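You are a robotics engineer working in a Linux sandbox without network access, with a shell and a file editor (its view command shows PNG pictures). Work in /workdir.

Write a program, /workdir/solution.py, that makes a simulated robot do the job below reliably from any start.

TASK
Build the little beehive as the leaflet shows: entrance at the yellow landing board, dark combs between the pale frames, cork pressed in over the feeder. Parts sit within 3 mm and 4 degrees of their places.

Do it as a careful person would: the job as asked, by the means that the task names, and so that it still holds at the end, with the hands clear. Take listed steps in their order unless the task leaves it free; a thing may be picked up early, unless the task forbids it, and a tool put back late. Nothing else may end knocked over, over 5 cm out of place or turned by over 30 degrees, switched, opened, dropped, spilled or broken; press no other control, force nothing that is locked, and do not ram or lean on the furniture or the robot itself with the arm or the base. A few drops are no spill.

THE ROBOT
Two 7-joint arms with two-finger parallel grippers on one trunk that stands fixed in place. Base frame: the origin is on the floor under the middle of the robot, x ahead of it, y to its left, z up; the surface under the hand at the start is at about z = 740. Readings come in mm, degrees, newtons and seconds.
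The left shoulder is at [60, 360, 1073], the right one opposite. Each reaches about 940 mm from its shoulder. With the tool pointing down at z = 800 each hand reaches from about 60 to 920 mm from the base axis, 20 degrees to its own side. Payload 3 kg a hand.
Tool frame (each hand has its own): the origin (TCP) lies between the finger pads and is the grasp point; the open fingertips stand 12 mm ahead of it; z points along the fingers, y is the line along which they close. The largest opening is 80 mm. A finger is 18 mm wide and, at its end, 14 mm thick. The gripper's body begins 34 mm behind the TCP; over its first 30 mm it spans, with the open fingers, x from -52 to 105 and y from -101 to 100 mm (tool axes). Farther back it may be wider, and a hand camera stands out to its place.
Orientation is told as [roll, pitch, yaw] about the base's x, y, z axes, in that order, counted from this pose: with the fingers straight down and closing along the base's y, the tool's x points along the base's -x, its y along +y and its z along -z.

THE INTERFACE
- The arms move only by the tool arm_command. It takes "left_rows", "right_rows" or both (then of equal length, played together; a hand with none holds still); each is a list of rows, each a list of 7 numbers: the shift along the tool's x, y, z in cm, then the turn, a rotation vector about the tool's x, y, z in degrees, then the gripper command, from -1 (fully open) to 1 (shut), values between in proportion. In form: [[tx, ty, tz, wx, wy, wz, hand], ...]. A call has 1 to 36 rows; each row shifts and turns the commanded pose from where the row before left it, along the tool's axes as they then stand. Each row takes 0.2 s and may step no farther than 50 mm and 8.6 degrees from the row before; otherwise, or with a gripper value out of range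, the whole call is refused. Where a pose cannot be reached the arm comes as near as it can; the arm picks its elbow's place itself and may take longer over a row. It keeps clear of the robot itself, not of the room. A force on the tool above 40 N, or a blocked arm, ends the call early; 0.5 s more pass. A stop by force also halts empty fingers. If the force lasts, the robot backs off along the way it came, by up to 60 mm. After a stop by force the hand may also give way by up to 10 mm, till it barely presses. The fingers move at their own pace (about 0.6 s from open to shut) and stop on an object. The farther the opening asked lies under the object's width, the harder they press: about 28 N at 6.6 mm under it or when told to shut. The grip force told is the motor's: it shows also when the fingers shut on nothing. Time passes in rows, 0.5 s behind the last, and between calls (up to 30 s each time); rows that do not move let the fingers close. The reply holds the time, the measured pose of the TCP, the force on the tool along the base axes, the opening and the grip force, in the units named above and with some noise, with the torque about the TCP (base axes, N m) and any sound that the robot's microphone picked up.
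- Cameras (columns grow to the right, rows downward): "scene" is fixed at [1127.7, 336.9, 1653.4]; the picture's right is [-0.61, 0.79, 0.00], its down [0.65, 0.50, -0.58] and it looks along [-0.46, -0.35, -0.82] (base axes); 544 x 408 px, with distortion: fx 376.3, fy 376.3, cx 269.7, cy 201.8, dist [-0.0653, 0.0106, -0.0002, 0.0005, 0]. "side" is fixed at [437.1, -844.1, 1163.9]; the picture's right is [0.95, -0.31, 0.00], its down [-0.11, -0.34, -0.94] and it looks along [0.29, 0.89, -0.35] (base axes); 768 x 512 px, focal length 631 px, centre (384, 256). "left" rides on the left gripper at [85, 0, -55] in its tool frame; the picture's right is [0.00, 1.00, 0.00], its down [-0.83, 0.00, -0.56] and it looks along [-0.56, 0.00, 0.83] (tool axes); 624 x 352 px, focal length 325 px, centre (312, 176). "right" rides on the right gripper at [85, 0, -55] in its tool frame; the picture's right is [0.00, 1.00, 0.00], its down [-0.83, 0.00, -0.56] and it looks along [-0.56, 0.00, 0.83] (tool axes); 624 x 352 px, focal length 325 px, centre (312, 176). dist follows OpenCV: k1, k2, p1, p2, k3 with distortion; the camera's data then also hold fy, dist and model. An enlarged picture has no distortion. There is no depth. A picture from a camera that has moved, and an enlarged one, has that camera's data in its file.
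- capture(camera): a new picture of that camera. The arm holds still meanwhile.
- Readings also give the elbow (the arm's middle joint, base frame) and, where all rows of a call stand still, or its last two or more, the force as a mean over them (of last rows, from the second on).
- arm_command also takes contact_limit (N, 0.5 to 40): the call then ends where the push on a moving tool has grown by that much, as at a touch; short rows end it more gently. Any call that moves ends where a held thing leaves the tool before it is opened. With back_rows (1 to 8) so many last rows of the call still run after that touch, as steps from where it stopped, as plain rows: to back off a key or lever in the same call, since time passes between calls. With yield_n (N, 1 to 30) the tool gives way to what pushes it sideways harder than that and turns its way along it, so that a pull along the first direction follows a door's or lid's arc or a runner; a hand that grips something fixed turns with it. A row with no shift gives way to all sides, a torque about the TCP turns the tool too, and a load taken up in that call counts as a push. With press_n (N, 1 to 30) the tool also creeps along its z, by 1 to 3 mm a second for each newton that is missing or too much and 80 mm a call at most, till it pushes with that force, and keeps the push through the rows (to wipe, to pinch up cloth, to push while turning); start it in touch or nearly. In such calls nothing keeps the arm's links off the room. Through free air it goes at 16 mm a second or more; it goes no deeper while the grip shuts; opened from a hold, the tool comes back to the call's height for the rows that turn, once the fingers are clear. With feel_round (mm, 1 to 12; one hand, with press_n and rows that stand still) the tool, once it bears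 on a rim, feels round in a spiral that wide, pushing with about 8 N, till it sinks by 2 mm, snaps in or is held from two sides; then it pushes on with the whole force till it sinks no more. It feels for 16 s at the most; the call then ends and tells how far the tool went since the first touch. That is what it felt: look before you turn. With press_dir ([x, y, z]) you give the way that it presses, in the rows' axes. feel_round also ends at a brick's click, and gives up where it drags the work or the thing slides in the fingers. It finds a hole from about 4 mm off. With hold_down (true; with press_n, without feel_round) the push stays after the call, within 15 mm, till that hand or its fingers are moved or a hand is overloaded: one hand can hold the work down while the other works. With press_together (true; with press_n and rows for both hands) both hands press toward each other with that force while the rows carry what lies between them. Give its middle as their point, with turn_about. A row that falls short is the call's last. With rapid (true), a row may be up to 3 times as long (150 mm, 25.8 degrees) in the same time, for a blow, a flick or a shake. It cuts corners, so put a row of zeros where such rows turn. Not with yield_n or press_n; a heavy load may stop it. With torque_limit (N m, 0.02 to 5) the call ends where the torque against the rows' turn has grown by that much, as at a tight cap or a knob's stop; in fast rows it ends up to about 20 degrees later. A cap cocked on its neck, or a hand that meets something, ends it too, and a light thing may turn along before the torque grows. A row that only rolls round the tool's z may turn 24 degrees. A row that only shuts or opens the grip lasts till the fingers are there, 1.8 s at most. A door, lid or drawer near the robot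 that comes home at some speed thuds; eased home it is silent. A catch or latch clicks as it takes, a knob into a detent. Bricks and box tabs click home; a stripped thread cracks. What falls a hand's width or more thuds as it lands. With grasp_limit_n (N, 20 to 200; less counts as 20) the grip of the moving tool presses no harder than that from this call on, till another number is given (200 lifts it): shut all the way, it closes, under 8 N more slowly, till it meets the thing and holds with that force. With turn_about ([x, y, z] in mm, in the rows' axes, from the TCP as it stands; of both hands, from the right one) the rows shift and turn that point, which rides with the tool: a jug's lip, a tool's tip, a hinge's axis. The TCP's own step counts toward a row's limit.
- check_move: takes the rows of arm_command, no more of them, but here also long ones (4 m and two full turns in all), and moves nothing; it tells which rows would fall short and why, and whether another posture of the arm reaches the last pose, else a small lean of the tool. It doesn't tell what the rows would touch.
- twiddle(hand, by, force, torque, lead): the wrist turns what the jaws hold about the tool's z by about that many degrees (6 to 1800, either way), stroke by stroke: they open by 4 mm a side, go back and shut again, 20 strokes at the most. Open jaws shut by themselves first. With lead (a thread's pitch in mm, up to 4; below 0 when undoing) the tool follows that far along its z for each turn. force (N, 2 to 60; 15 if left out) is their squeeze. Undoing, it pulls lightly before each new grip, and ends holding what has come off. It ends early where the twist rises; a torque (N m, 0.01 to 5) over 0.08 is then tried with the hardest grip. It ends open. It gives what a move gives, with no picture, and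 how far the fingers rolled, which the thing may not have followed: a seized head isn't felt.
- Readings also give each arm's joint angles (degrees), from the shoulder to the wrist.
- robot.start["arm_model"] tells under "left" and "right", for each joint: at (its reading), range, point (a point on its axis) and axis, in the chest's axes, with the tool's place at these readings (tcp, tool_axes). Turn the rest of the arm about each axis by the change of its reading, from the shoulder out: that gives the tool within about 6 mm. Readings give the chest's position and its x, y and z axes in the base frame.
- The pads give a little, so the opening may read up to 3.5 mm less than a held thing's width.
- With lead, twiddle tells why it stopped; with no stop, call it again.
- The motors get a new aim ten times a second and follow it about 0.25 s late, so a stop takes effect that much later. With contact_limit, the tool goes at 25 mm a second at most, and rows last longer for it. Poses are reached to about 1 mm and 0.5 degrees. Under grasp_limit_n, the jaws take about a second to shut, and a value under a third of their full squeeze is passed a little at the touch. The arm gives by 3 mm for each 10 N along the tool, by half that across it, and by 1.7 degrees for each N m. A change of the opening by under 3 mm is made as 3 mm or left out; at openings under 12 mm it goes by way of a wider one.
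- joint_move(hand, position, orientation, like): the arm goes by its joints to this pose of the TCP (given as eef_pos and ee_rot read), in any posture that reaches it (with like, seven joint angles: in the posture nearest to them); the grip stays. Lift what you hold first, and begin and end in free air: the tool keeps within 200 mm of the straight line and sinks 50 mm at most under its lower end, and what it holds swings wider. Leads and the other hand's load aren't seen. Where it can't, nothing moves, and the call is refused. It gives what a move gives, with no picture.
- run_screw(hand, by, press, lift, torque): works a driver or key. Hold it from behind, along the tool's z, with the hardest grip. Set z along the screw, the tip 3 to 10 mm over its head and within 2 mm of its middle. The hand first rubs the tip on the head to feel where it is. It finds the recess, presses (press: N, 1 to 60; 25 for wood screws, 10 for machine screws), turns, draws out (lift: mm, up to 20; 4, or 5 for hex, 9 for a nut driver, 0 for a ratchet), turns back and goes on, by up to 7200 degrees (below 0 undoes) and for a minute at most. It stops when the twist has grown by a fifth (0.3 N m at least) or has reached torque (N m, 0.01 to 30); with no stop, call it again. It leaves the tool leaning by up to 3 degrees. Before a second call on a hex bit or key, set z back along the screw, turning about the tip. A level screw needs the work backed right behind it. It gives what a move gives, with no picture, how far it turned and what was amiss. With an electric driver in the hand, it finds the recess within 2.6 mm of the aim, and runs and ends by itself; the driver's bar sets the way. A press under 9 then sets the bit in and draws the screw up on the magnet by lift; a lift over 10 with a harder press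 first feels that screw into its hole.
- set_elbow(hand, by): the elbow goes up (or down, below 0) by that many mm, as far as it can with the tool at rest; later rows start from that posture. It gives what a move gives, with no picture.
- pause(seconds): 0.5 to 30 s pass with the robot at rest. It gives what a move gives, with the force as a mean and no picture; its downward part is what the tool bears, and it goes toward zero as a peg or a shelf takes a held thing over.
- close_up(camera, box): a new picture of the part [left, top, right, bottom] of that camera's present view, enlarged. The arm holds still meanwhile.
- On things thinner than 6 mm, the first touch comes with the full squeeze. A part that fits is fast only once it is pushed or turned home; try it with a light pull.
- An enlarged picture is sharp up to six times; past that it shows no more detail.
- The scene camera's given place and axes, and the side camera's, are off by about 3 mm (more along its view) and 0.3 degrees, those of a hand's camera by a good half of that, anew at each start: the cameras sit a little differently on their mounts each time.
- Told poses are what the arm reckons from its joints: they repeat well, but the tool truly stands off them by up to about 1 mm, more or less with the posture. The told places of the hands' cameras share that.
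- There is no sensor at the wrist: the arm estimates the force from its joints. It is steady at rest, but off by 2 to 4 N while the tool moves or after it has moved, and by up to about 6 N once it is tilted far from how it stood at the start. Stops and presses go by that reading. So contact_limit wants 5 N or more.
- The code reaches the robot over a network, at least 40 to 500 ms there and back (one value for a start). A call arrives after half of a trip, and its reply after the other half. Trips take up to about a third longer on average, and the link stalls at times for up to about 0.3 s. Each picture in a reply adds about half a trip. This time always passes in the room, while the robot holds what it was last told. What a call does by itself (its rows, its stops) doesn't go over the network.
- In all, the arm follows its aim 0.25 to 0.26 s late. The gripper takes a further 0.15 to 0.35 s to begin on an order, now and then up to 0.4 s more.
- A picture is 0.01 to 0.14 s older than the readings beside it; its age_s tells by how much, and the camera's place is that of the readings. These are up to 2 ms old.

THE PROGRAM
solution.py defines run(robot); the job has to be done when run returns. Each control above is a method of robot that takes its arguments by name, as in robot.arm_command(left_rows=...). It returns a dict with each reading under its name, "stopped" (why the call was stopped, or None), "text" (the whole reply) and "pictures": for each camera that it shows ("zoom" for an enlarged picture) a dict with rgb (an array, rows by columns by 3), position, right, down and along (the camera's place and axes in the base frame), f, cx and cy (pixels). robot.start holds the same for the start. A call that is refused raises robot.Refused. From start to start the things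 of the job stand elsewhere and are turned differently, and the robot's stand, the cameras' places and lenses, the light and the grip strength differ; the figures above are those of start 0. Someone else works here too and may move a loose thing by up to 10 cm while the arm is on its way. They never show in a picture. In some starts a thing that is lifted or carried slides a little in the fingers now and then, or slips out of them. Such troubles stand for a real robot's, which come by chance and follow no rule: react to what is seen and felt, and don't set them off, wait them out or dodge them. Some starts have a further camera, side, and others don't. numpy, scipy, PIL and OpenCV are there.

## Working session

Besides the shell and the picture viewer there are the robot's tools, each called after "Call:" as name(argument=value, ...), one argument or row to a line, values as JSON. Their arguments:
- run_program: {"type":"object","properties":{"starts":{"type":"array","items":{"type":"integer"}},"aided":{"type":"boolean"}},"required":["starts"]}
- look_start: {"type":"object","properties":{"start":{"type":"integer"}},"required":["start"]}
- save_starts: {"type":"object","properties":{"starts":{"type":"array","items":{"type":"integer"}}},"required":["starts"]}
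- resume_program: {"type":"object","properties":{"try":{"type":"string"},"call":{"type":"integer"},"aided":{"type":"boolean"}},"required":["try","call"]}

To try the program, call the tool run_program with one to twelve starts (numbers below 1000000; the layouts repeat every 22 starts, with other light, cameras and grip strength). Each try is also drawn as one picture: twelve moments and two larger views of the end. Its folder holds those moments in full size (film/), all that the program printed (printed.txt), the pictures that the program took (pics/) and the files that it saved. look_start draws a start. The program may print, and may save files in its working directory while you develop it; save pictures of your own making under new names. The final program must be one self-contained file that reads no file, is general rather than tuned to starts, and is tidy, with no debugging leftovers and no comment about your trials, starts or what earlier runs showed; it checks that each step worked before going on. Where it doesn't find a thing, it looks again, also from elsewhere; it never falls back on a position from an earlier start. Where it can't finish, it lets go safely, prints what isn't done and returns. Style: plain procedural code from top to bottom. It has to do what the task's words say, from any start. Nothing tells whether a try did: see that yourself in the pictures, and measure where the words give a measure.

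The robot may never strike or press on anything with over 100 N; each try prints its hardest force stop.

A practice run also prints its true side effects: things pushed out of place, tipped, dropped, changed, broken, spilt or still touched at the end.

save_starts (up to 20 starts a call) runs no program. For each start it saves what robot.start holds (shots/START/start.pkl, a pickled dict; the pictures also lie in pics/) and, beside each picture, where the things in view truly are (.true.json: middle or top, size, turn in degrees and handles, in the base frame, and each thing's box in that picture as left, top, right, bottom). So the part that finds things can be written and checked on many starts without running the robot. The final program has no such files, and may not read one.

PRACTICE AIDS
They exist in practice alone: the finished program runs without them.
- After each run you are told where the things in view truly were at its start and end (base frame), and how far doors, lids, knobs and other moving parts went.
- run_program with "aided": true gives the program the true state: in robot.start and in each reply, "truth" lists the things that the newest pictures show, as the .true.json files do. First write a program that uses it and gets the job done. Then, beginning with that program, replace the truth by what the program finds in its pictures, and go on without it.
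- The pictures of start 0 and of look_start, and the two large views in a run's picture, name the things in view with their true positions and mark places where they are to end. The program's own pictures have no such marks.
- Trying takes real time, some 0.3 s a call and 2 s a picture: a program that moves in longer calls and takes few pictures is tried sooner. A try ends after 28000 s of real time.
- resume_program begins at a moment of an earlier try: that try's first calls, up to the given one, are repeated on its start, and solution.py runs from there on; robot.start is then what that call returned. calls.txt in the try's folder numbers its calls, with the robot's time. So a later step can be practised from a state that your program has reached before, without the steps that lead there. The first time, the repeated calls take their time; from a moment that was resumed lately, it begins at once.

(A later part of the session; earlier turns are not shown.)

```bash
cd /workdir && cat src/7_recover.py
```

```text
# ---------------------------------------------------------------- getting a fallen part back

def pinch(axis, width, xs, ys, zs):
    """Places where the fingers can close on a part along one of its axes."""
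    turn = {"x": pose(yaw=90), "y": np.eye(4), "z": pose(roll=90)}[axis]
    return [(shift(*point) @ turn, width) for point in grid(xs, ys, zs)]


def frame_pinches(width):
    return pinch("y", width, [-20, 20], [0], [-8, -81]) + pinch("y", width, both(42), [0], [-12, -45, -81])


SHORT_WALL_PINCHES = pinch("y", 9, both(45), [0], [-13, -52, -85]) + pinch("y", 9, [0], [0], [-13, -86])
PINCHES = {"long wall": (pinch("y", 16, [-74, -32, 32, 74], [3.5], [-20]) + pinch("y", 9, [-75, -30, 30, 75], [0], [-91])
                         + pinch("y", 9, both(75), [0], [-55])),
           "entrance wall": SHORT_WALL_PINCHES, "vent wall": SHORT_WALL_PINCHES,
           "feeder": frame_pinches(24), "comb": frame_pinches(15.6), "pale frame": frame_pinches(15.6),
           "cover": (pinch("x", 26, [0], [0], [26]) + pinch("y", 26, [0], [0], [26])
                     + pinch("z", 6, both(97), [-50, 0, 50], [9]) + pinch("z", 6, [-70, 0, 70], both(72), [9])),
           "cork": [(pose((0, 0, 18), yaw=yaw), 30) for yaw in range(0, 180, 15)],
           "roof": pinch("y", 16, [-100, -50, 0, 50, 100], [0], [74])}
TOO_HARD = 250      # the cost above which a way is not tried
EDGE_LINE = TABLE_X[0] + 19     # a flat part whose middle is here can be taken by what overhangs the table


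def room_for(name, grasps, width):
    """For each grasp of a part where it lies: how high the hand passes over other things on its way in."""
    poses, points, chart = places[name] @ grasps, hand_points(width + PLAY), relief([name], 2)
    room = [height_over(chart, apply(poses, points - (0, 0, back))).min(1) for back in (0, 20, 40)]
    return np.min(room + [height_over(relief([], 2), apply(poses, points - (0, 0, 60))).min(1)], axis=0)


def fits_round(name, grasps, width):
    """Whether the hand gets to each grasp without meeting the part itself."""
    points = apply(grasps, np.concatenate([hand_points(width + PLAY) - (0, 0, back) for back in (0, 15)]))
    return np.all([(points @ planes[:, :3].T - planes[:, 3]).max(2).min(1) > 1 for planes in shape_of(name)["solids"]], axis=0)


def proper_grasp(side, name, seats):
    """A grasp of the part as it lies with which it can go straight to a seat, if there is one."""
    slides = np.zeros((1, 3)) if name in ROUND else grid([0, -15, 15, -30, 30], [0], [0, 6] if name in WALLS else [0])
    options = (shifts(slides)[:, None] @ grasps(name)).reshape(-1, 4, 4)
    room = room_for(name, options, HOLDS[kind(name)][2])
    cost = effort(side, places[name] @ options) + np.repeat(abs(slides) @ (1, 1, 3), len(grasps(name)))
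    if seats:
        cost += np.min([effort(side, places["floor"] @ seat @ options) for seat in seats], axis=0)
    cost[room < 1] = np.inf
    trace("proper", cost.min(), room.max())
    return options[cost.argmin()] if cost.min() < TOO_HARD else None


def seize(robot, side, name, grasp, width):
    """Takes a part that lies anyhow, by the given grasp."""
    hand, T = hands[side], places[name] @ grasp
    hand["failed"].append(T)
    hand["grip"] = 1 - (width + PLAY) / 40
    reach(robot, side, T @ shift(z=-60), T, drawn_in(side, shift(z=60) @ T))
    if not move(robot, side, T @ shift(z=-32), step=5, rest=2, contact_limit=8):
        raise Setback(f"the hand met something on its way to the {name}")
    miss = (T @ shift(z=-32) - hand["tool"])[:3, 3]
    if not move(robot, side, shift(*0.7 * miss) @ T, step=3, contact_limit=7):
        short = apart(hand["tool"], T)[0]
        move(robot, side, hand["aim"] @ shift(z=-1 if short < 4 else -50), step=10)
        if short >= 4:
            raise Setback(f"the hand met something at the {name}")
    close_on(robot, side, name, grasp, width)
    rise(robot, side, CLEAR_Z + 40, step=25)
    hand["failed"].pop()


def rests(name):
    """The ways in which a part stands by itself: its pose on the table, and what it costs to go on from there."""
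    ups = [((0, 0, 1), 0)]
    if name in WALLS + FRAMES:
        ups += [((way, 0, 0), 90) for way in both(1)]
    if name == "cork":
        ups += [((*way, 0), 90) for way in ring(1, sides=12)]
    return [(stood(name, shift(*-shape_of(name)["bounds"].mean(0)), up), price) for up, price in ups]


def release_for(side, name, grasp, width):
    """The best tool pose at which to stand down a part that is held by the grasp, and its cost."""
    spots = twist(grid(np.arange(600, 800, 30), np.arange(140, 640, 35) * SIGN[side], [0], [0], [0], np.arange(0, 360, 30)))
    best, charts = (np.inf, None), [relief([name], margin) for margin in (4, 20, 50)]
    for rest, price in rests(name):
        if lean(rest @ grasp) > 95 or price > best[0]:
            continue
        points = apply(spots @ rest, shape_of(name)["points"][::3])
        cramped = [(points[..., 2] - height_over(chart, points) != TABLE).any(1) for chart in charts]
        tools = spots @ rest @ grasp
        hand = np.concatenate([hand_points(width + PLAY) - (0, 0, back) for back in (0, 50)])
        free = np.flatnonzero(~cramped[0] & (points[..., 0].min(1) > TABLE_X[0] + 10))
        free = free[height_over(charts[0], apply(tools[free], hand)).min(1) > 2]
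        cost = (price + effort(side, tools[free]) + 25 * np.sum(cramped, axis=0)[free]
                + 0.04 * norm(tools[free, :2, 3] - (670, middle(name)[1]), axis=1))
        if cost.min(initial=np.inf) < best[0]:
            best = cost.min(), tools[free][cost.argmin()]
    return best


def makeshift(side, name):
    """A pinch of the part as it lies, the part's width there and where to stand it down, if there is such a way."""
    ways = np.array([pose(pitch=pitch) @ pose(yaw=yaw) @ shift(z=-back)
                     for pitch, yaw, back in grid(np.arange(0, 360, 7.5), (0, 180), (0, 4, 8))])
    backs, standing, options = norm(ways[:, :3, 3], axis=1), rests(name), []
    for place, width in PINCHES[kind(name)]:
        grasps = place @ ways
        onward = np.min([np.where(lean(rest @ grasps) < 95, price + 0.8 * lean(rest @ grasps), np.inf)
                         for rest, price in standing], axis=0)
        sound = np.flatnonzero((onward < np.inf) & (lean(places[name] @ grasps) < 100))
        sound = sound[room_for(name, grasps[sound], width) > 1]
        sound = sound[fits_round(name, grasps[sound], width)]
        prices = effort(side, places[name] @ grasps[sound]) + 4 * backs[sound] + 0.1 * norm(place[:2, 3])
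        options += [(price + onward[k], price, grasps[k], width) for k, price in zip(sound, prices)]
    best, found = (TOO_HARD, None), 0
    for _, price, grasp, width in sorted(options, key=lambda option: option[0])[:60]:
        if price < best[0] and found < 8:
            cost, release = release_for(side, name, grasp, width)
            found += release is not None
            if price + cost < best[0]:
                best = price + cost, (grasp, width, release)
    trace("makeshift", len(options), best[0], *(best[1] or ()))
    return best[1]


def stand_down(robot, side, release):
    """Sets the held part on the table with the tool about at release, and lets it go."""
    hands[side]["failed"].append(release)
    reach(robot, side, shift(z=40) @ release, release, release @ shift(z=-50))
    if move(robot, side, shift(z=6) @ release, step=5, rest=0, contact_limit=7):
        move(robot, side, shift(z=-10) @ release, step=1.5, contact_limit=5)
    move(robot, side, shift(z=0.3) @ hands[side]["tool"], rest=2)
    let_go(robot, side, PLAY)
    move(robot, side, hands[side]["aim"] @ shift(z=-25), step=10, rest=0)
    hands[side]["failed"].pop()


def put_away(robot, side):
    """Stands the part that a hand holds on a free spot of the table."""
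    hand = hands[side]
    for _ in range(5):
        if hand["holds"]:
            astray.add(hand["holds"])
            release = release_for(side, hand["holds"], inv(hand["held"]), hand["opening"])[1]
            try:
                if release is not None:
                    stand_down(robot, side, release)
            except Setback as setback:
                print(f"Setback: {setback}")
    if hand["holds"]:
        raise GiveUp(f"there is no room to put the {hand['holds']} down")


def slide_ways(side, name, chart):
    """Ways to slide a part to the table's edge, the best first: rows of motions in the base frame, and their lengths."""
    dice, centre, count = np.random.default_rng(len(hands[side]["failed"])), middle(name), 3000
    ys, leads = grid(np.arange(60, 640, 15) * SIGN[side], (-30, -15, 0, 15, 30)).T
    ends = shifts(np.c_[np.full(len(ys), TABLE_X[0] - 15), ys, np.full(len(ys), TABLE)]) @ turns(np.outer(leads, (0, 0, 1)))
    prices = np.min([effort(side, ends @ pose(pitch=-90) @ pose(yaw=yaw) @ DOWN) for yaw in both(90)], axis=0)
    chosen = dice.choice(np.flatnonzero(prices < np.inf), count)
    turn = wrap(180 + leads[chosen] - direction(places[name][:3, 2]))
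    done = turn * np.clip(dice.uniform(-0.5, 2.5, count), 0, 1)
    goals = np.c_[np.full(count, EDGE_LINE - centre[0]), ys[chosen] - centre[1], done]
    vias = goals * dice.random((count, 3)) + dice.normal(size=goals.shape) * (60, 60, 20) * dice.integers(0, 2, (count, 1))
    vias[:count // 5] = goals[:count // 5] / 2
    shares = np.linspace(0, 1, 13)[1:, None]
    ways = np.concatenate([vias[:, None] * shares, vias[:, None] + (goals - vias)[:, None] * shares], 1)
    motions = twist(np.insert(ways, [2, 2, 2], 0, axis=2) + (*centre, 0, 0, 0)) @ shift(*-centre)
    points = apply(motions @ places[name], shape_of(name)["points"][::7])
    height = height_over(chart, points)
    steps = norm(np.diff(ways, axis=1, prepend=0), axis=2)
    blocked = (height < -3).sum(2) + 0.1 * (points[..., 2] - height > TABLE + 1).sum(2)
    cost = prices[chosen] + 0.7 * abs(turn - done) + (steps * (0.1 + 0.6 * blocked)).sum(1)
    cost[(ways[..., 0] + centre[0]).min(1) < min(EDGE_LINE, centre[0]) - 1] = np.inf
    best = np.argsort(cost)[:60]
    trace("ways", cost[best[0]], goals[best[0]], vias[best[0]], blocked[best[0]])
    return motions[best], steps[best].cumsum(1)


def touches_on(name, opening):
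    """Tool poses with both fingertips on the upper face of a wall or frame, and how poor each is."""
    T, bounds = places[name], shape_of(name)["bounds"]
    face = T @ shift(0, np.sign(T[2, 1]) * -bounds[0, 1], bounds[0, 2] / 2)
    x, z, yaw, pitch = grid([0, -12, 12, -35, 35], [0, -12, 12, -30, 30], np.arange(0, 360, 22.5), [0, -20, 20, -38, 38]).T
    touches = (shifts(apply(face, np.c_[x, 0 * x, z])) @ turns(np.outer(yaw, (0, 0, 1))) @ turns(np.outer(pitch, (0, 1, 0)))
               @ DOWN @ shift(z=-12))
    tips = apply(touches, grid([0], both(opening / 2 + 4), [12]))
    drops = (tips - face[:3, 3]) @ face[:3, 1] / face[2, 1]
    under = apply(inv(face), tips - drops[..., None] * (0, 0, 1))[..., [0, 2]]
    on_face = (abs(under) < (bounds[1, 0] - 10 * (name in FRAMES) - 3, -bounds[0, 2] / 2 - 3)).all((1, 2))
    touches = shifts(np.outer(9 * np.sin(np.radians(abs(pitch))) - drops.min(1), (0, 0, 1))) @ touches
    return touches[on_face], (np.hypot(x, z) + 3 * np.ptp(drops, axis=1) + 0.4 * abs(pitch))[on_face]


def plan_slide(side, name):
    """The opening of the fingers, and the tool's poses along the first stretch of a way to the table's edge."""
    chart, slope = relief([name], 4), angle_of(abs(places[name][2, 1]))
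    most = 260 if slope < 8 and middle(name)[2] < TABLE + 16 else 70
    starts = {}
    for opening in (80, 30):
        touches, prices = touches_on(name, opening)
        clear = np.flatnonzero(height_over(chart, apply(touches, hand_points(opening))).min(1) > -1)
        prices = prices[clear] + effort(side, touches[clear])
        best = np.argsort(prices)[:min(150, np.sum(prices < TOO_HARD))]
        starts[opening] = touches[clear[best]], prices[best]
    for motions, lengths in zip(*slide_ways(side, name, chart)):
        count, options = max(1, np.sum(lengths <= most)), []
        for opening, (touches, prices) in starts.items():
            tools = np.r_[[np.eye(4)], motions[:count]][:, None] @ touches
            sound = (stretch(side, tools) < LONGEST - 4) & (abs(wrist_turn(side, tools)) < 155)
            sound &= height_over(chart, apply(tools, hand_points(opening))).min(2) > -1
            sound &= apply(tools, grid([0], both(opening / 2), [12]))[..., 0].min(2) > TABLE_X[0]
            poor = prices + (opening < 80) * (10 + abs(heading(motions[count - 1])))
            options += [(200 * lengths[far - 1] / lengths[count - 1] - poor[k], opening, tools[:far + 1, k])
                        for k, far in enumerate(sound.cumprod(0).sum(0) - 1)
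                        if far > 0 and lengths[far - 1] >= min(25, lengths[count - 1])]
        if options and slope < 55:
            return max(options, key=lambda option: option[0])[1:]
    raise Setback(f"there is no room to slide the {name}")


def slide(robot, side, name):
    """Presses the open fingertips on a wall or frame and slides it, briskly enough for them not to creep on it."""
    hand = hands[side]
    opening, tools = plan_slide(side, name)
    trace("slide", opening, tools[0], tools[-1])
    hand["grip"] = 1 - opening / 40
    hand["failed"].append(tools[0])
    reach(robot, side, shift(z=35) @ tools[0], *tools[::-4][::-1])
    move(robot, side, shift(z=4) @ tools[0], step=6, contact_limit=7)
    tools = tools @ inv(tools[0]) @ hand["aim"]
    fine = [T for A, B in zip(tools, tools[1:]) for T in line(A, B, 1, 0.7)]
    path = [tools[0]] * 8
    for T, onward in zip(fine, fine[1:]):
        if max(np.divide(apart(path[-1], onward), (13, 8.4))) > 1 and len(path) < 33:
            path.append(T)
    path += [T] * 2 if len(path) < 33 else path[-1:] * 2
    follow(robot, side, path, press_n=12, press_dir=(-path[0][2, :3]).tolist())
    move(robot, side, shift(z=45) @ hand["aim"], step=10, rest=2)
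    hand["aim"], places[name] = hand["tool"], path[-1] @ inv(path[0]) @ places[name]
    hand["failed"].pop()


def recover(robot, side, name, seats):
    """Gets a part that lies astray into a hand, unless it is in its seat. Gives that hand.

    A part that offers no proper grasp is stood down anew, or slid to the table's edge, till it does.
    """
    if name == "floor":
        raise GiveUp("the floor is not to be found")
    for hand in hands.values():
        hand["failed"] = []
    for _ in range(20):
        try:
            put_away(robot, side)
            rise(robot, side, step=20)
            side = locate(robot, side, name, seats)
            seat = min(seats, key=lambda seat: off_seat(name, seat), default=None)
            if seats and off_seat(name, seat) < 2.5:
                built[name] = seat
            elif (grasp := proper_grasp(side, name, seats)) is not None:
                seize(robot, side, name, grasp, HOLDS[kind(name)][2])
                straighten(robot, side)
            elif way := makeshift(side, name):
                seize(robot, side, name, *way[:2])
                stand_down(robot, side, way[2])
                continue
            elif name in WALLS + FRAMES:
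                slide(robot, side, name)
                continue
            else:
                break
            astray.discard(name)
            return side
        except Setback as setback:
            print(f"Setback: {setback}")
    raise GiveUp(f"the {name} lies where it cannot be taken")


def attempt(robot, step, side, name, seats=()):
    """Does a step with a part, and begins it anew after a setback."""
    for again in range(8):
        try:
            if name in astray:
                side = recover(robot, side, name, seats)
            elif again:
                rise(robot, side, step=12)
            if name not in built:
                step(robot, side, name, seats)
            return
        except Setback as setback:
            print(f"Setback: {setback}")
    raise GiveUp(f"the {name} gave too many setbacks")
```

```bash
cd /workdir && cat src/8_steps.py src/9_dev.py; cat exp/common.py exp/drops.py
```

```text
# ---------------------------------------------------------------- step 1: the floor

def plan_drag(ignore):
    """The floor's poses on a clear way to a place where both hands reach all of it, and the least gap on that way."""
    start = np.r_[places["floor"][:2, 3], heading(places["floor"])]
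    outline = shape_of("floor")["points"]
    outline = outline[outline[:, 2] < 20][::3] * (1, 1, 0) + (0, 0, 15)
    square = 90 * np.sign(start[2])
    shares = np.linspace(0, 1, 13)[1:, None]
    options = []
    for end in grid([645, 665, 685], np.arange(-30, 61, 10), square + np.array([-10, 0, 10])):
        for bend in (1, 0.4, 2.5):
            way = start + (end - start) * shares ** np.array([1, bend, bend])
            poses = twist(np.c_[way[:, :2], np.full(12, TABLE), np.zeros((12, 2)), way[:, 2]])
            room = gap(apply(poses, outline), ["floor", *ignore]).min(1)
            merit = (4 * min(room.min(), 12) + min(room[-1], 35) - 0.15 * abs(end[0] - 665) - 0.15 * abs(end[1] - 10)
                     - 0.3 * abs(end[2] - square + 10) - (bend != 1))
            options.append((merit, poses, room.min()))
    return max(options, key=lambda option: option[0])[1:]


def draw_near(robot, side, name, seats=()):
    """Takes the floor by a post and slides it toward the robot."""
    hand = hands[side]
    hand["grip"] = 1 - 50 / 40
    options = []
    for x, y, yaw, tilt in grid(both(95), both(65), both(90), [0, 10, 20, 30, 40]):
        grasp = pose((x, y, 112), pitch=-tilt, yaw=yaw) @ DOWN
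        T = places[name] @ grasp
        options.append((tilt + max(0, stretch(side, T @ shift(z=-70)) - 690) * 3 + abs(wrist_turn(side, T)) * 0.2
                        + 0.05 * norm(T[:3, 3] - shoulder(side)), grasp))
    grasp = min(options, key=lambda option: option[0])[1]
    travel(robot, side, drawn_in(side, places[name] @ grasp @ shift(z=-140)))
    if not (see_again(robot, side, name) and move(robot, side, places[name] @ grasp @ shift(z=-50))
            and confirm(name, look(robot, side))):
        raise Setback("the floor is not where it was")
    level(name)
    way = plan_drag([])[0]
    there = move(robot, side, places[name] @ grasp, step=8, contact_limit=12)
    try:
        if there and set_opening(robot, side, 0) and abs(hand["opening"] - 24) < 4:
            hand.update(holds=name, held=inv(grasp))
            move(robot, side, *(way @ grasp), step=9)
    finally:
        hand["holds"] = None
        astray.discard(name)
        set_opening(robot, side, 50)
        move(robot, side, hand["aim"] @ shift(z=-50), step=15)
        level(name)
    if apart(places[name], way[-1])[0] > 15:
        raise Setback("the floor did not come along")


def prepare_floor(robot):
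    calibrate(robot, "left", "cover", (-140, -60, 30))
    travel(robot, "left", viewpoint("left", middle("cork"), 270, -30))
    if not confirm("cork", look(robot, "left")):
        stand_back(robot, OTHER[locate(robot, "left", "cork")])
    attempt(robot, set_aside, "left", "cover")
    if plan_drag([])[1] < 6 and plan_drag(["cork"])[1] > plan_drag([])[1]:
        attempt(robot, set_aside, "left", "cork")
    attempt(robot, draw_near, "left", "floor")
    calibrate(robot, "left", "floor", (60, 0, -70, -140))
    stand_back(robot, "left")
    calibrate(robot, "right", "floor", (-140, -70, 60, 0))


# ---------------------------------------------------------------- watching the hive

IN_HAND = np.array([10, 0.4, 10, 0.15, 8, 0.4])     # a flat part, which may slide between the pads
BY_KNOB = np.array([3, 3, 5, 4, 4, 3])


def watch(robot, side, yaw, slant):
    """Sends the other hand to where its camera sees the hive and what this hand holds over it."""
    hands[OTHER[side]]["grip"] = -1.0
    goal = viewpoint(OTHER[side], apply(places["floor"], (0, 0, 150)), 500, yaw * SIGN[side], slant)
    if apart(goal, hands[OTHER[side]]["aim"])[0] > 30:
        travel(robot, OTHER[side], goal, TABLE + 340)


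def measure(robot, side, name, likely, doubt, others):
    """Measures the hive, and a part in or over it, in pictures of both hands. Tells whether the part was seen.

    likely() gives the part's likeliest pose and others() those that it may have gone to, once the hive is measured.
    """
    corners = np.r_[apply(places["floor"], grid(both(107), both(77), [70, 125])),
                    apply(places[name], grid(*shape_of(name)["bounds"].T))]
    views = [look(robot, side), look_closely(robot, OTHER[side], corners)]
    eye_doubts = {side: EYE_DOUBT, OTHER[side]: 2 * EYE_DOUBT}
    if not see_hive(views[1]):
        found = find_hive(look(robot, OTHER[side]))
        raise Setback("the hive has moved" if found else "the hive is not to be seen")
    level("floor")
    floor = places["floor"]
    move_hive(*fit_together(views, [("floor", floor, HIVE, floor)], (5, 4, 3, 2), eye_doubts))
    T, share = track(name, likely(), views, doubt, others(), places[name])
    if share > 0.4:
        hive, T = fit_together(views, [("floor", floor, HIVE, places["floor"]), (name, likely(), doubt, T)],
                               (3, 2, 1.5), eye_doubts)
        move_hive(hive)
        places[name] = T
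    trace("measure", name, untwist(inv(likely()) @ T), share, "each", [edge_share(n, U, [v]) for n, U in ((name, T), ("floor", places["floor"])) for v in views], places["floor"])
    return share > 0.4


def see_held(robot, side):
    """Measures how the part sits in the fingers, where it may have slid or swung."""
    hand = hands[side]
    name = hand["holds"]
    if kind(name) == "long wall" and hand["opening"] < 12:      # the pads have left the rail
        hand["taken"][1, 3] = 0
    slides = grid(np.arange(-12, 13, 1.5), [0], np.arange(-6, 27, 1.5), [0], np.arange(-24, 25, 1.5), [0])
    if not measure(robot, side, name, lambda: hand["tool"] @ hand["taken"], BY_KNOB if name in ROUND else IN_HAND,
                   lambda: hand["tool"] @ twist(slides) @ hand["taken"]):
        raise Setback(f"no clear view of the {name} in the hand")
    hand["held"] = inv(hand["tool"]) @ places[name]


def hover(robot, side, seat, height):
    """Brings the held part over its seat, and measures both the hive and how the part sits in the fingers."""
    for up in (height + 25, height):
        travel(robot, side, carry(side, places["floor"] @ shift(z=up) @ seat), CLEAR_Z + 20 if up > height else TABLE)
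        see_held(robot, side)


def check_seat(robot, side, name, seat):
    """Looks whether a part that has been let go sits in its place."""
    astray.add(name)
    travel(robot, side, raised(hands[side]["aim"], CLEAR_Z + 30))
    places[name] = places["floor"] @ seat
    jams = grid([0], [0], np.arange(0, 100, 1.5), [0], np.arange(-9, 9.1, 1.5), [0])
    seen = measure(robot, side, name, lambda: places["floor"] @ seat, np.array([5, 5, 20, 0.7, 5, 3]),
                   lambda: places["floor"] @ seat @ twist(jams))
    trace("seat", name, off_seat(name, seat))
    if not seen or off_seat(name, seat) > 3.5:
        raise Setback(f"the {name} does not sit in its place")
    astray.discard(name)
    built[name] = seat


def settle(robot, side, T, tip):
    """Brings the held part to T, closely at its point tip."""
    hand = hands[side]
    move(robot, side, carry(side, T), step=12, rest=2)
    for _ in range(3):
        miss = apply(T, tip) - apply(places[hand["holds"]], tip)
        if norm(miss) < 0.6:
            break
        move(robot, side, shift(*0.8 * miss) @ hand["aim"], rest=2)


def bring(robot, side, name, seats):
    """Sees to it that the hand holds the part, and gives the seat that suits the wrist best."""
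    if not hands[side]["holds"]:
        take(robot, side, name, [places["floor"] @ seat for seat in seats])
    return min(seats, key=lambda seat: abs(wrist_turn(side, carry(side, places["floor"] @ seat))))


# ---------------------------------------------------------------- steps 2 to 7: walls and frames

def ease_in(robot, side, mouth, corner, stages, **options):
    """Works the held part into its opening by way of one lower corner. Tells whether it met no stop.

    With the part at mouth, that corner is level with the rim. A stage gives the corner's offsets toward its
    own end, toward its own face and upward, and the part's tilts toward that end and that face.
    """
    end, face = np.sign(corner[:2])

    def at(along, across, up, tip, tilt):
        return mouth @ pose(corner + (end * along, face * across, up), -face * tilt, end * tip) @ shift(*-corner)

    settle(robot, side, at(*stages[0]), corner)
    error = shift(*(hands[side]["aim"] - carry(side, at(*stages[0])))[:3, 3] * 0.5)
    path = []
    for a, b in zip(np.array(stages[:-1], float), np.array(stages[1:], float)):
        count = int(np.ceil(abs((b - a) / (1, 1, 1.2, 0.6, 3)).max()))
        path += [error @ carry(side, at(*a + (b - a) * (k + 1) / count)) for k in range(count)]
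        path += path[-1:]
    return follow(robot, side, path, **options)


def toward_shoulder(side, T):
    """The sign of a part's face that looks toward the shoulder."""
    return np.sign(T[:3, 1] @ (shoulder(side) - T[:3, 3]))


def fit_wall(robot, side, name, seats):
    watch(robot, side, 25 if name in LONG_WALLS else 60, 60)
    seat = bring(robot, side, name, seats)
    hover(robot, side, seat, 120)
    mouth = places["floor"] @ shift(z=105) @ seat
    corner = np.array([shape_of(name)["bounds"][1, 0], 4.5 * toward_shoulder(side, mouth), -105])
    tip = np.degrees(3 / corner[0])
    if not ease_in(robot, side, mouth, corner,
                   [(-2, -2, 4, tip, 25), (-2, -2, -2, tip, 25), (1.5, -2, -2, tip, 25), (1.2, -2, -2, 0, 25),
                    (1.0, 0.6, -2, 0, 25), (0.8, 1, -3, 0, 10), (0.5, 0.8, -6, 0, 0), (0.2, 0.3, -14, 0, 0)],
                   contact_limit=10):
        raise Setback(f"the {name} met a post")
    see_held(robot, side)
    miss = untwist(inv(seat) @ in_hive(name))
    trace("entered", miss)
    if miss[2] > 96 or abs(miss[:2]).max() > 3.5:
        raise Setback(f"the {name} missed its grooves")
    move(robot, side, shift(z=-miss[2]) @ hands[side]["aim"], step=5, contact_limit=10)
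    trace("down", untwist(inv(seat) @ in_hive(name)))
    if in_hive(name)[2, 3] > seat[2, 3] + 25:
        raise Setback(f"the {name} jammed in its grooves")
    let_go(robot, side)
    check_seat(robot, side, name, seat)


def fit_frame(robot, side, name, seats):
    watch(robot, side, 70, 52)
    seat = bring(robot, side, name, seats)
    hover(robot, side, seat, 112)
    if not move(robot, side, carry(side, places["floor"] @ shift(z=29) @ seat), step=5, contact_limit=8):
        raise Setback(f"the {name} met something in the hive")
    see_held(robot, side)
    inward = -np.sign(seat[0, 3] * seat[0, 1]) * (name == "feeder")
    across = 1.2 * abs(inward)
    ease_in(robot, side, places["floor"] @ shift(z=19) @ seat, np.array([60.5, 1e-3 * (inward or 1), -10]),
            [(-1.5, across, 4, 2.5, 0), (-1.5, across, -2.5, 2.5, 0), (0.8, across, -2.5, 2.5, 0),
             (0.8, across, -3.5, 0, 0), (0.2, across, -9, 0, 0)], contact_limit=8)
    see_held(robot, side)
    miss = untwist(inv(seat) @ in_hive(name))
    trace("entered", miss)
    if miss[2] > 14 or abs(miss[:2]).max() > 3.5 or abs(miss[4]) > 3:
        raise Setback(f"the {name} did not go between the walls")
    let_go(robot, side, 4.5)
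    check_seat(robot, side, name, seat)


# ---------------------------------------------------------------- steps 8 to 10: cover, cork and roof

def fit_lid(robot, side, name, seats):
    height = {"cover": 6, "roof": 18}[name]     # how far the lid goes down into or over the hive
    watch(robot, side, 50, 58)
    seat = bring(robot, side, name, seats)
    hover(robot, side, seat, height + 10)
    settle(robot, side, places["floor"] @ shift(z=height + 3) @ seat, np.zeros(3))
    move(robot, side, shift(z=-height - 4) @ hands[side]["aim"], step=1.5, contact_limit=7)
    trace("down", untwist(inv(seat) @ in_hive(name)))
    if in_hive(name)[2, 3] > seat[2, 3] + 4:
        raise Setback(f"the {name} did not go down")
    let_go(robot, side)
    check_seat(robot, side, name, seat)


def press_home(robot, side, T):
    """Presses with shut fingers at T, harder and harder. Tells whether something snapped in."""
    move(robot, side, shift(z=6) @ T, step=10)
    for depth in range(6, 34, 3):
        went = move(robot, side, shift(z=-depth) @ T, step=1, rest=3)
        snapped = "snap" in hands[side]["heard"]
        if snapped or not went:
            break
    move(robot, side, shift(z=30) @ T, step=10)
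    return snapped


def fit_cork(robot, side, name, seats):
    hand, yaw = hands[side], -45 * SIGN[side]
    watch(robot, side, 50, 58)
    seat = bring(robot, side, name, seats)
    travel(robot, side, pose(apply(places["floor"] @ seat, (0, 0, 95)), yaw=yaw) @ DOWN)
    for up in (23, 8):
        see_held(robot, side)
        hole = apply(fit("cover", places["cover"], [look(robot, side)], HIVE)[0], (64, 0, 12))
        move(robot, side, shift(*hole + (0, 0, up) - places[name][:3, 3]) @ hand["aim"], rest=2)
    settle(robot, side, shift(*hole + (0, 0, 2) - places[name][:3, 3]) @ places[name], np.zeros(3))
    move(robot, side, shift(z=-14) @ hand["aim"], step=1, contact_limit=8)
    trace("cork", places[name][:3, 3] - hole, hand["force"])
    if places[name][2, 3] > hole[2] - 5:
        raise Setback("the cork missed its hole")
    let_go(robot, side)
    astray.add(name)
    set_opening(robot, side, 0)
    on_top = pose(hole + (0, 0, 26.5), yaw=yaw) @ DOWN
    if not press_home(robot, side, on_top) and not press_home(robot, side, on_top):
        print("The cork has had the hardest push, but was not heard to snap in.")
    set_opening(robot, side, 60)
    travel(robot, side, viewpoint(side, hole, 200, yaw, 55))
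    places[name], share = fit(name, places["floor"] @ seat, [look(robot, side)], np.array([3, 3, 5, 1, 1, 0.01]))
    trace("seat", name, off_seat(name, seat), share)
    if share < SURE or off_seat(name, seat) > 3:
        raise Setback("the cork does not sit in its hole")
    astray.discard(name)
    built[name] = seat


# ---------------------------------------------------------------- the whole job

def steps():
    """The leaflet's steps from the second on: how, with which hand, which part, and its seats in the floor's axes."""
    walls = sorted(LONG_WALLS, key=lambda name: places[name][0, 3])
    grooves = sorted([pose((0, -66, 125)), pose((0, 66, 125), yaw=180)], key=lambda seat: (places["floor"] @ seat)[0, 3])
    return [*((fit_wall, "left", name, [seat]) for name, seat in zip(walls, grooves)),
            *((fit_wall, "left", name, [pose((x, 0, 125), yaw=yaw) for yaw in both(90)])
              for name, x in (("entrance wall", -96), ("vent wall", 96))),
            *((fit_frame, "right", name, [pose((x, 0, 116), yaw=yaw) for yaw in both(90)])
              for name, x in zip(FRAMES, (64, 0, -32, 32, -64))),
            (fit_lid, "left", "cover", [pose((0, 0, 119))]),
            (fit_cork, "left", "cork", [pose((64, 0, 120), yaw=yaw) for yaw in range(0, 360, 30)]),
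            (fit_lid, "right", "roof", [pose((0, 0, 113), yaw=yaw) for yaw in (0, 180)])]


def build(robot):
    stand_back(robot, "left")
    survey(robot, "right", ["roof"] + FRAMES)
    stand_back(robot, "right")
    survey(robot, "left", ["cover", "floor"] + WALLS + ["cork"])
    note_stand("frame stand", FRAMES)
    note_stand("wall stand", WALLS)
    prepare_floor(robot)
    for step in steps():
        attempt(robot, *step)


def run(robot):
    for side in SIGN:
        hands[side] = {"mount": np.zeros(6), "gain": np.ones(3), "calibrated": False, "grip": -1.0, "holds": None, "failed": [],
                       "arm": arm_of(robot.start, side)}
    note(robot.start)
    for hand in hands.values():
        hand["aim"] = hand["tool"]
    try:
        build(robot)
    except (GiveUp, Setback, robot.Refused) as trouble:
        print(f"Stopped: {trouble}")
    for side in SIGN:
        try:
            put_away(robot, side)
            stand_back(robot, side)
        except (GiveUp, Setback, robot.Refused) as trouble:
            print(f"The {side} arm is not back: {trouble}")
    undone = [name for name in [*WALLS, *FRAMES, "cover", "cork", "roof"] if name not in built]
    print("Not fitted: " + ", ".join(undone) if undone else "The hive is built.")


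CALLS = [0]
HOOK = [None]
INJECT = {}     # dev only: part -> number of carried rows after which the fingers are opened, to practise recovery
SNAPS = {}


def trace(tag, *args):
    def show(a):
        if isinstance(a, np.ndarray) and a.shape == (4, 4):
            return str(np.r_[a[:3, 3], Rotation.from_matrix(a[:3, :3]).as_euler("xyz", degrees=True)].round(1))
        if isinstance(a, list) and a and isinstance(a[0], dict):
            return ""
        if isinstance(a, (np.ndarray, list)):
            return str(np.round(a, 2))
        return f"{a:.2f}" if isinstance(a, (float, np.floating)) else str(a)
    import warnings
    warnings.simplefilter("ignore")
    np.set_printoptions(suppress=True, linewidth=200)
    if tag == "follow":
        side, reply, n = args
        h = hands[side]
        sound = [l for l in reply["text"].split("\n") if any(k in l for k in ("sound", "heard", "thud", "click", "microphone"))]
        print(f"  #{CALLS[0]} t{reply['time']} {side[0]} n{n}", show(h["tool"] @ DOWN), "err", untwist(inv(h["aim"]) @ h["tool"]).round(1),
              "F", h["force"], "w", h["opening"], (reply["stopped"] or "")[:80], *sound)
    else:
        print(f"#{CALLS[0]}", tag, *map(show, args))
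    if tag == "locate":
        import copy
        SNAPS[("locate", CALLS[0])] = (args[0], args[1], args[2], snapshot())
    if HOOK[0]:
        HOOK[0](tag, args)


def snapshot():
    import copy
    return copy.deepcopy({"places": places, "hands": hands, "built": built, "astray": astray, "waited": waited})


_recover, _attempt = recover, attempt


def recover(robot, side, name, seats):
    print(f"#{CALLS[0]} RECOVER {name}")
    SNAPS[("recover", CALLS[0])] = (side, name, seats, snapshot())
    return _recover(robot, side, name, seats)


def attempt(robot, step, side, name, seats=()):
    print(f"#{CALLS[0]} STEP {name}")
    SNAPS[("step", CALLS[0])] = (side, name, seats, snapshot())
    return _attempt(robot, step, side, name, seats)


class Counted:
    def __init__(self, robot):
        self.robot, self.log = robot, []

    def raw(self, name, kw):
        try:
            r = getattr(self.robot, name)(**kw)
        except self.robot.Refused as e:
            self.log.append((name, {"refused": str(e), "pictures": {}}))
            CALLS[0] += 1
            raise
        CALLS[0] += 1
        self.log.append((name, {**r, "pictures": {k: {q: v for q, v in p.items() if q != "rgb"} for k, p in r.get("pictures", {}).items()}}))
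        return r

    def __getattr__(self, name):
        if name in ("start", "Refused"):
            return getattr(self.robot, name)

        def call(**kw):
            for side, hand in hands.items():
                rows = kw.get(side + "_rows")
                if name == "arm_command" and rows and hand["holds"] in INJECT:
                    left = INJECT[hand["holds"]]
                    INJECT[hand["holds"]] -= len(rows)
                    if left < len(rows):
                        del INJECT[hand["holds"]]
                        rows = (rows + [[0.0] * 7] * 4)[:min(left + 4, 36)]
                        rows = [r[:6] + [1.0 if k < left else 1 - (hand["opening"] + 24) / 40] for k, r in enumerate(rows)]
                        print(f"#{CALLS[0]} INJECT {hand['holds']}")
                        self.raw(name, {side + "_rows": rows})
                        return {**self.raw(name, {side + "_rows": [[0.0] * 6 + [1.0]]}), "stopped": "injected"}
            return self.raw(name, kw)
        return call


_run = run


def run(robot):
    import pickle
    counted = Counted(robot)
    try:
        _run(counted)
    except Exception:
        import traceback
        print(traceback.format_exc())
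    print(" " * 2400)
    if not getattr(robot, "__dict__", {}).get("replay"):
        pickle.dump(({k: v for k, v in robot.start.items() if k != "pictures"}, counted.log), open("replies.pkl", "wb"))
        pickle.dump(SNAPS, open("snaps.pkl", "wb"))
def begin(robot):
    for side in SIGN:
        hands[side] = {"mount": np.zeros(6), "gain": np.ones(3), "calibrated": True, "failed": [], "grip": -1.0, "holds": None}
    note(robot.start)
    for side, hand in hands.items():
        hand["aim"], hand["posture"] = hand["tool"], [14.0, 3.8, 4.8, 121.2, -0.4, 55.0, 19.0]
        hand["grip"] = float(np.clip(1 - hand["opening"] / 40, -1, 1))


def truth(robot, name, cam="scene"):
    r = robot.capture(camera=cam)
    t = r["truth"]
    t = t["things"] if isinstance(t, dict) else t
    out = [x for x in t if x["name"] == name]
    print("TRUTH", [{k: v for k, v in x.items() if k != "box"} for x in out])
    return out[0] if out else None
_whole = _run


def _run(robot):
    dice = np.random.default_rng(int(robot.start["pictures"]["scene"]["rgb"].astype(int).sum()))
    for group in (WALLS, FRAMES, ["cover", "cork", "roof"]):
        INJECT[group[dice.integers(len(group))]] = int(dice.integers(9, 26))
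    print("PLAN", INJECT)
    _whole(robot)
```

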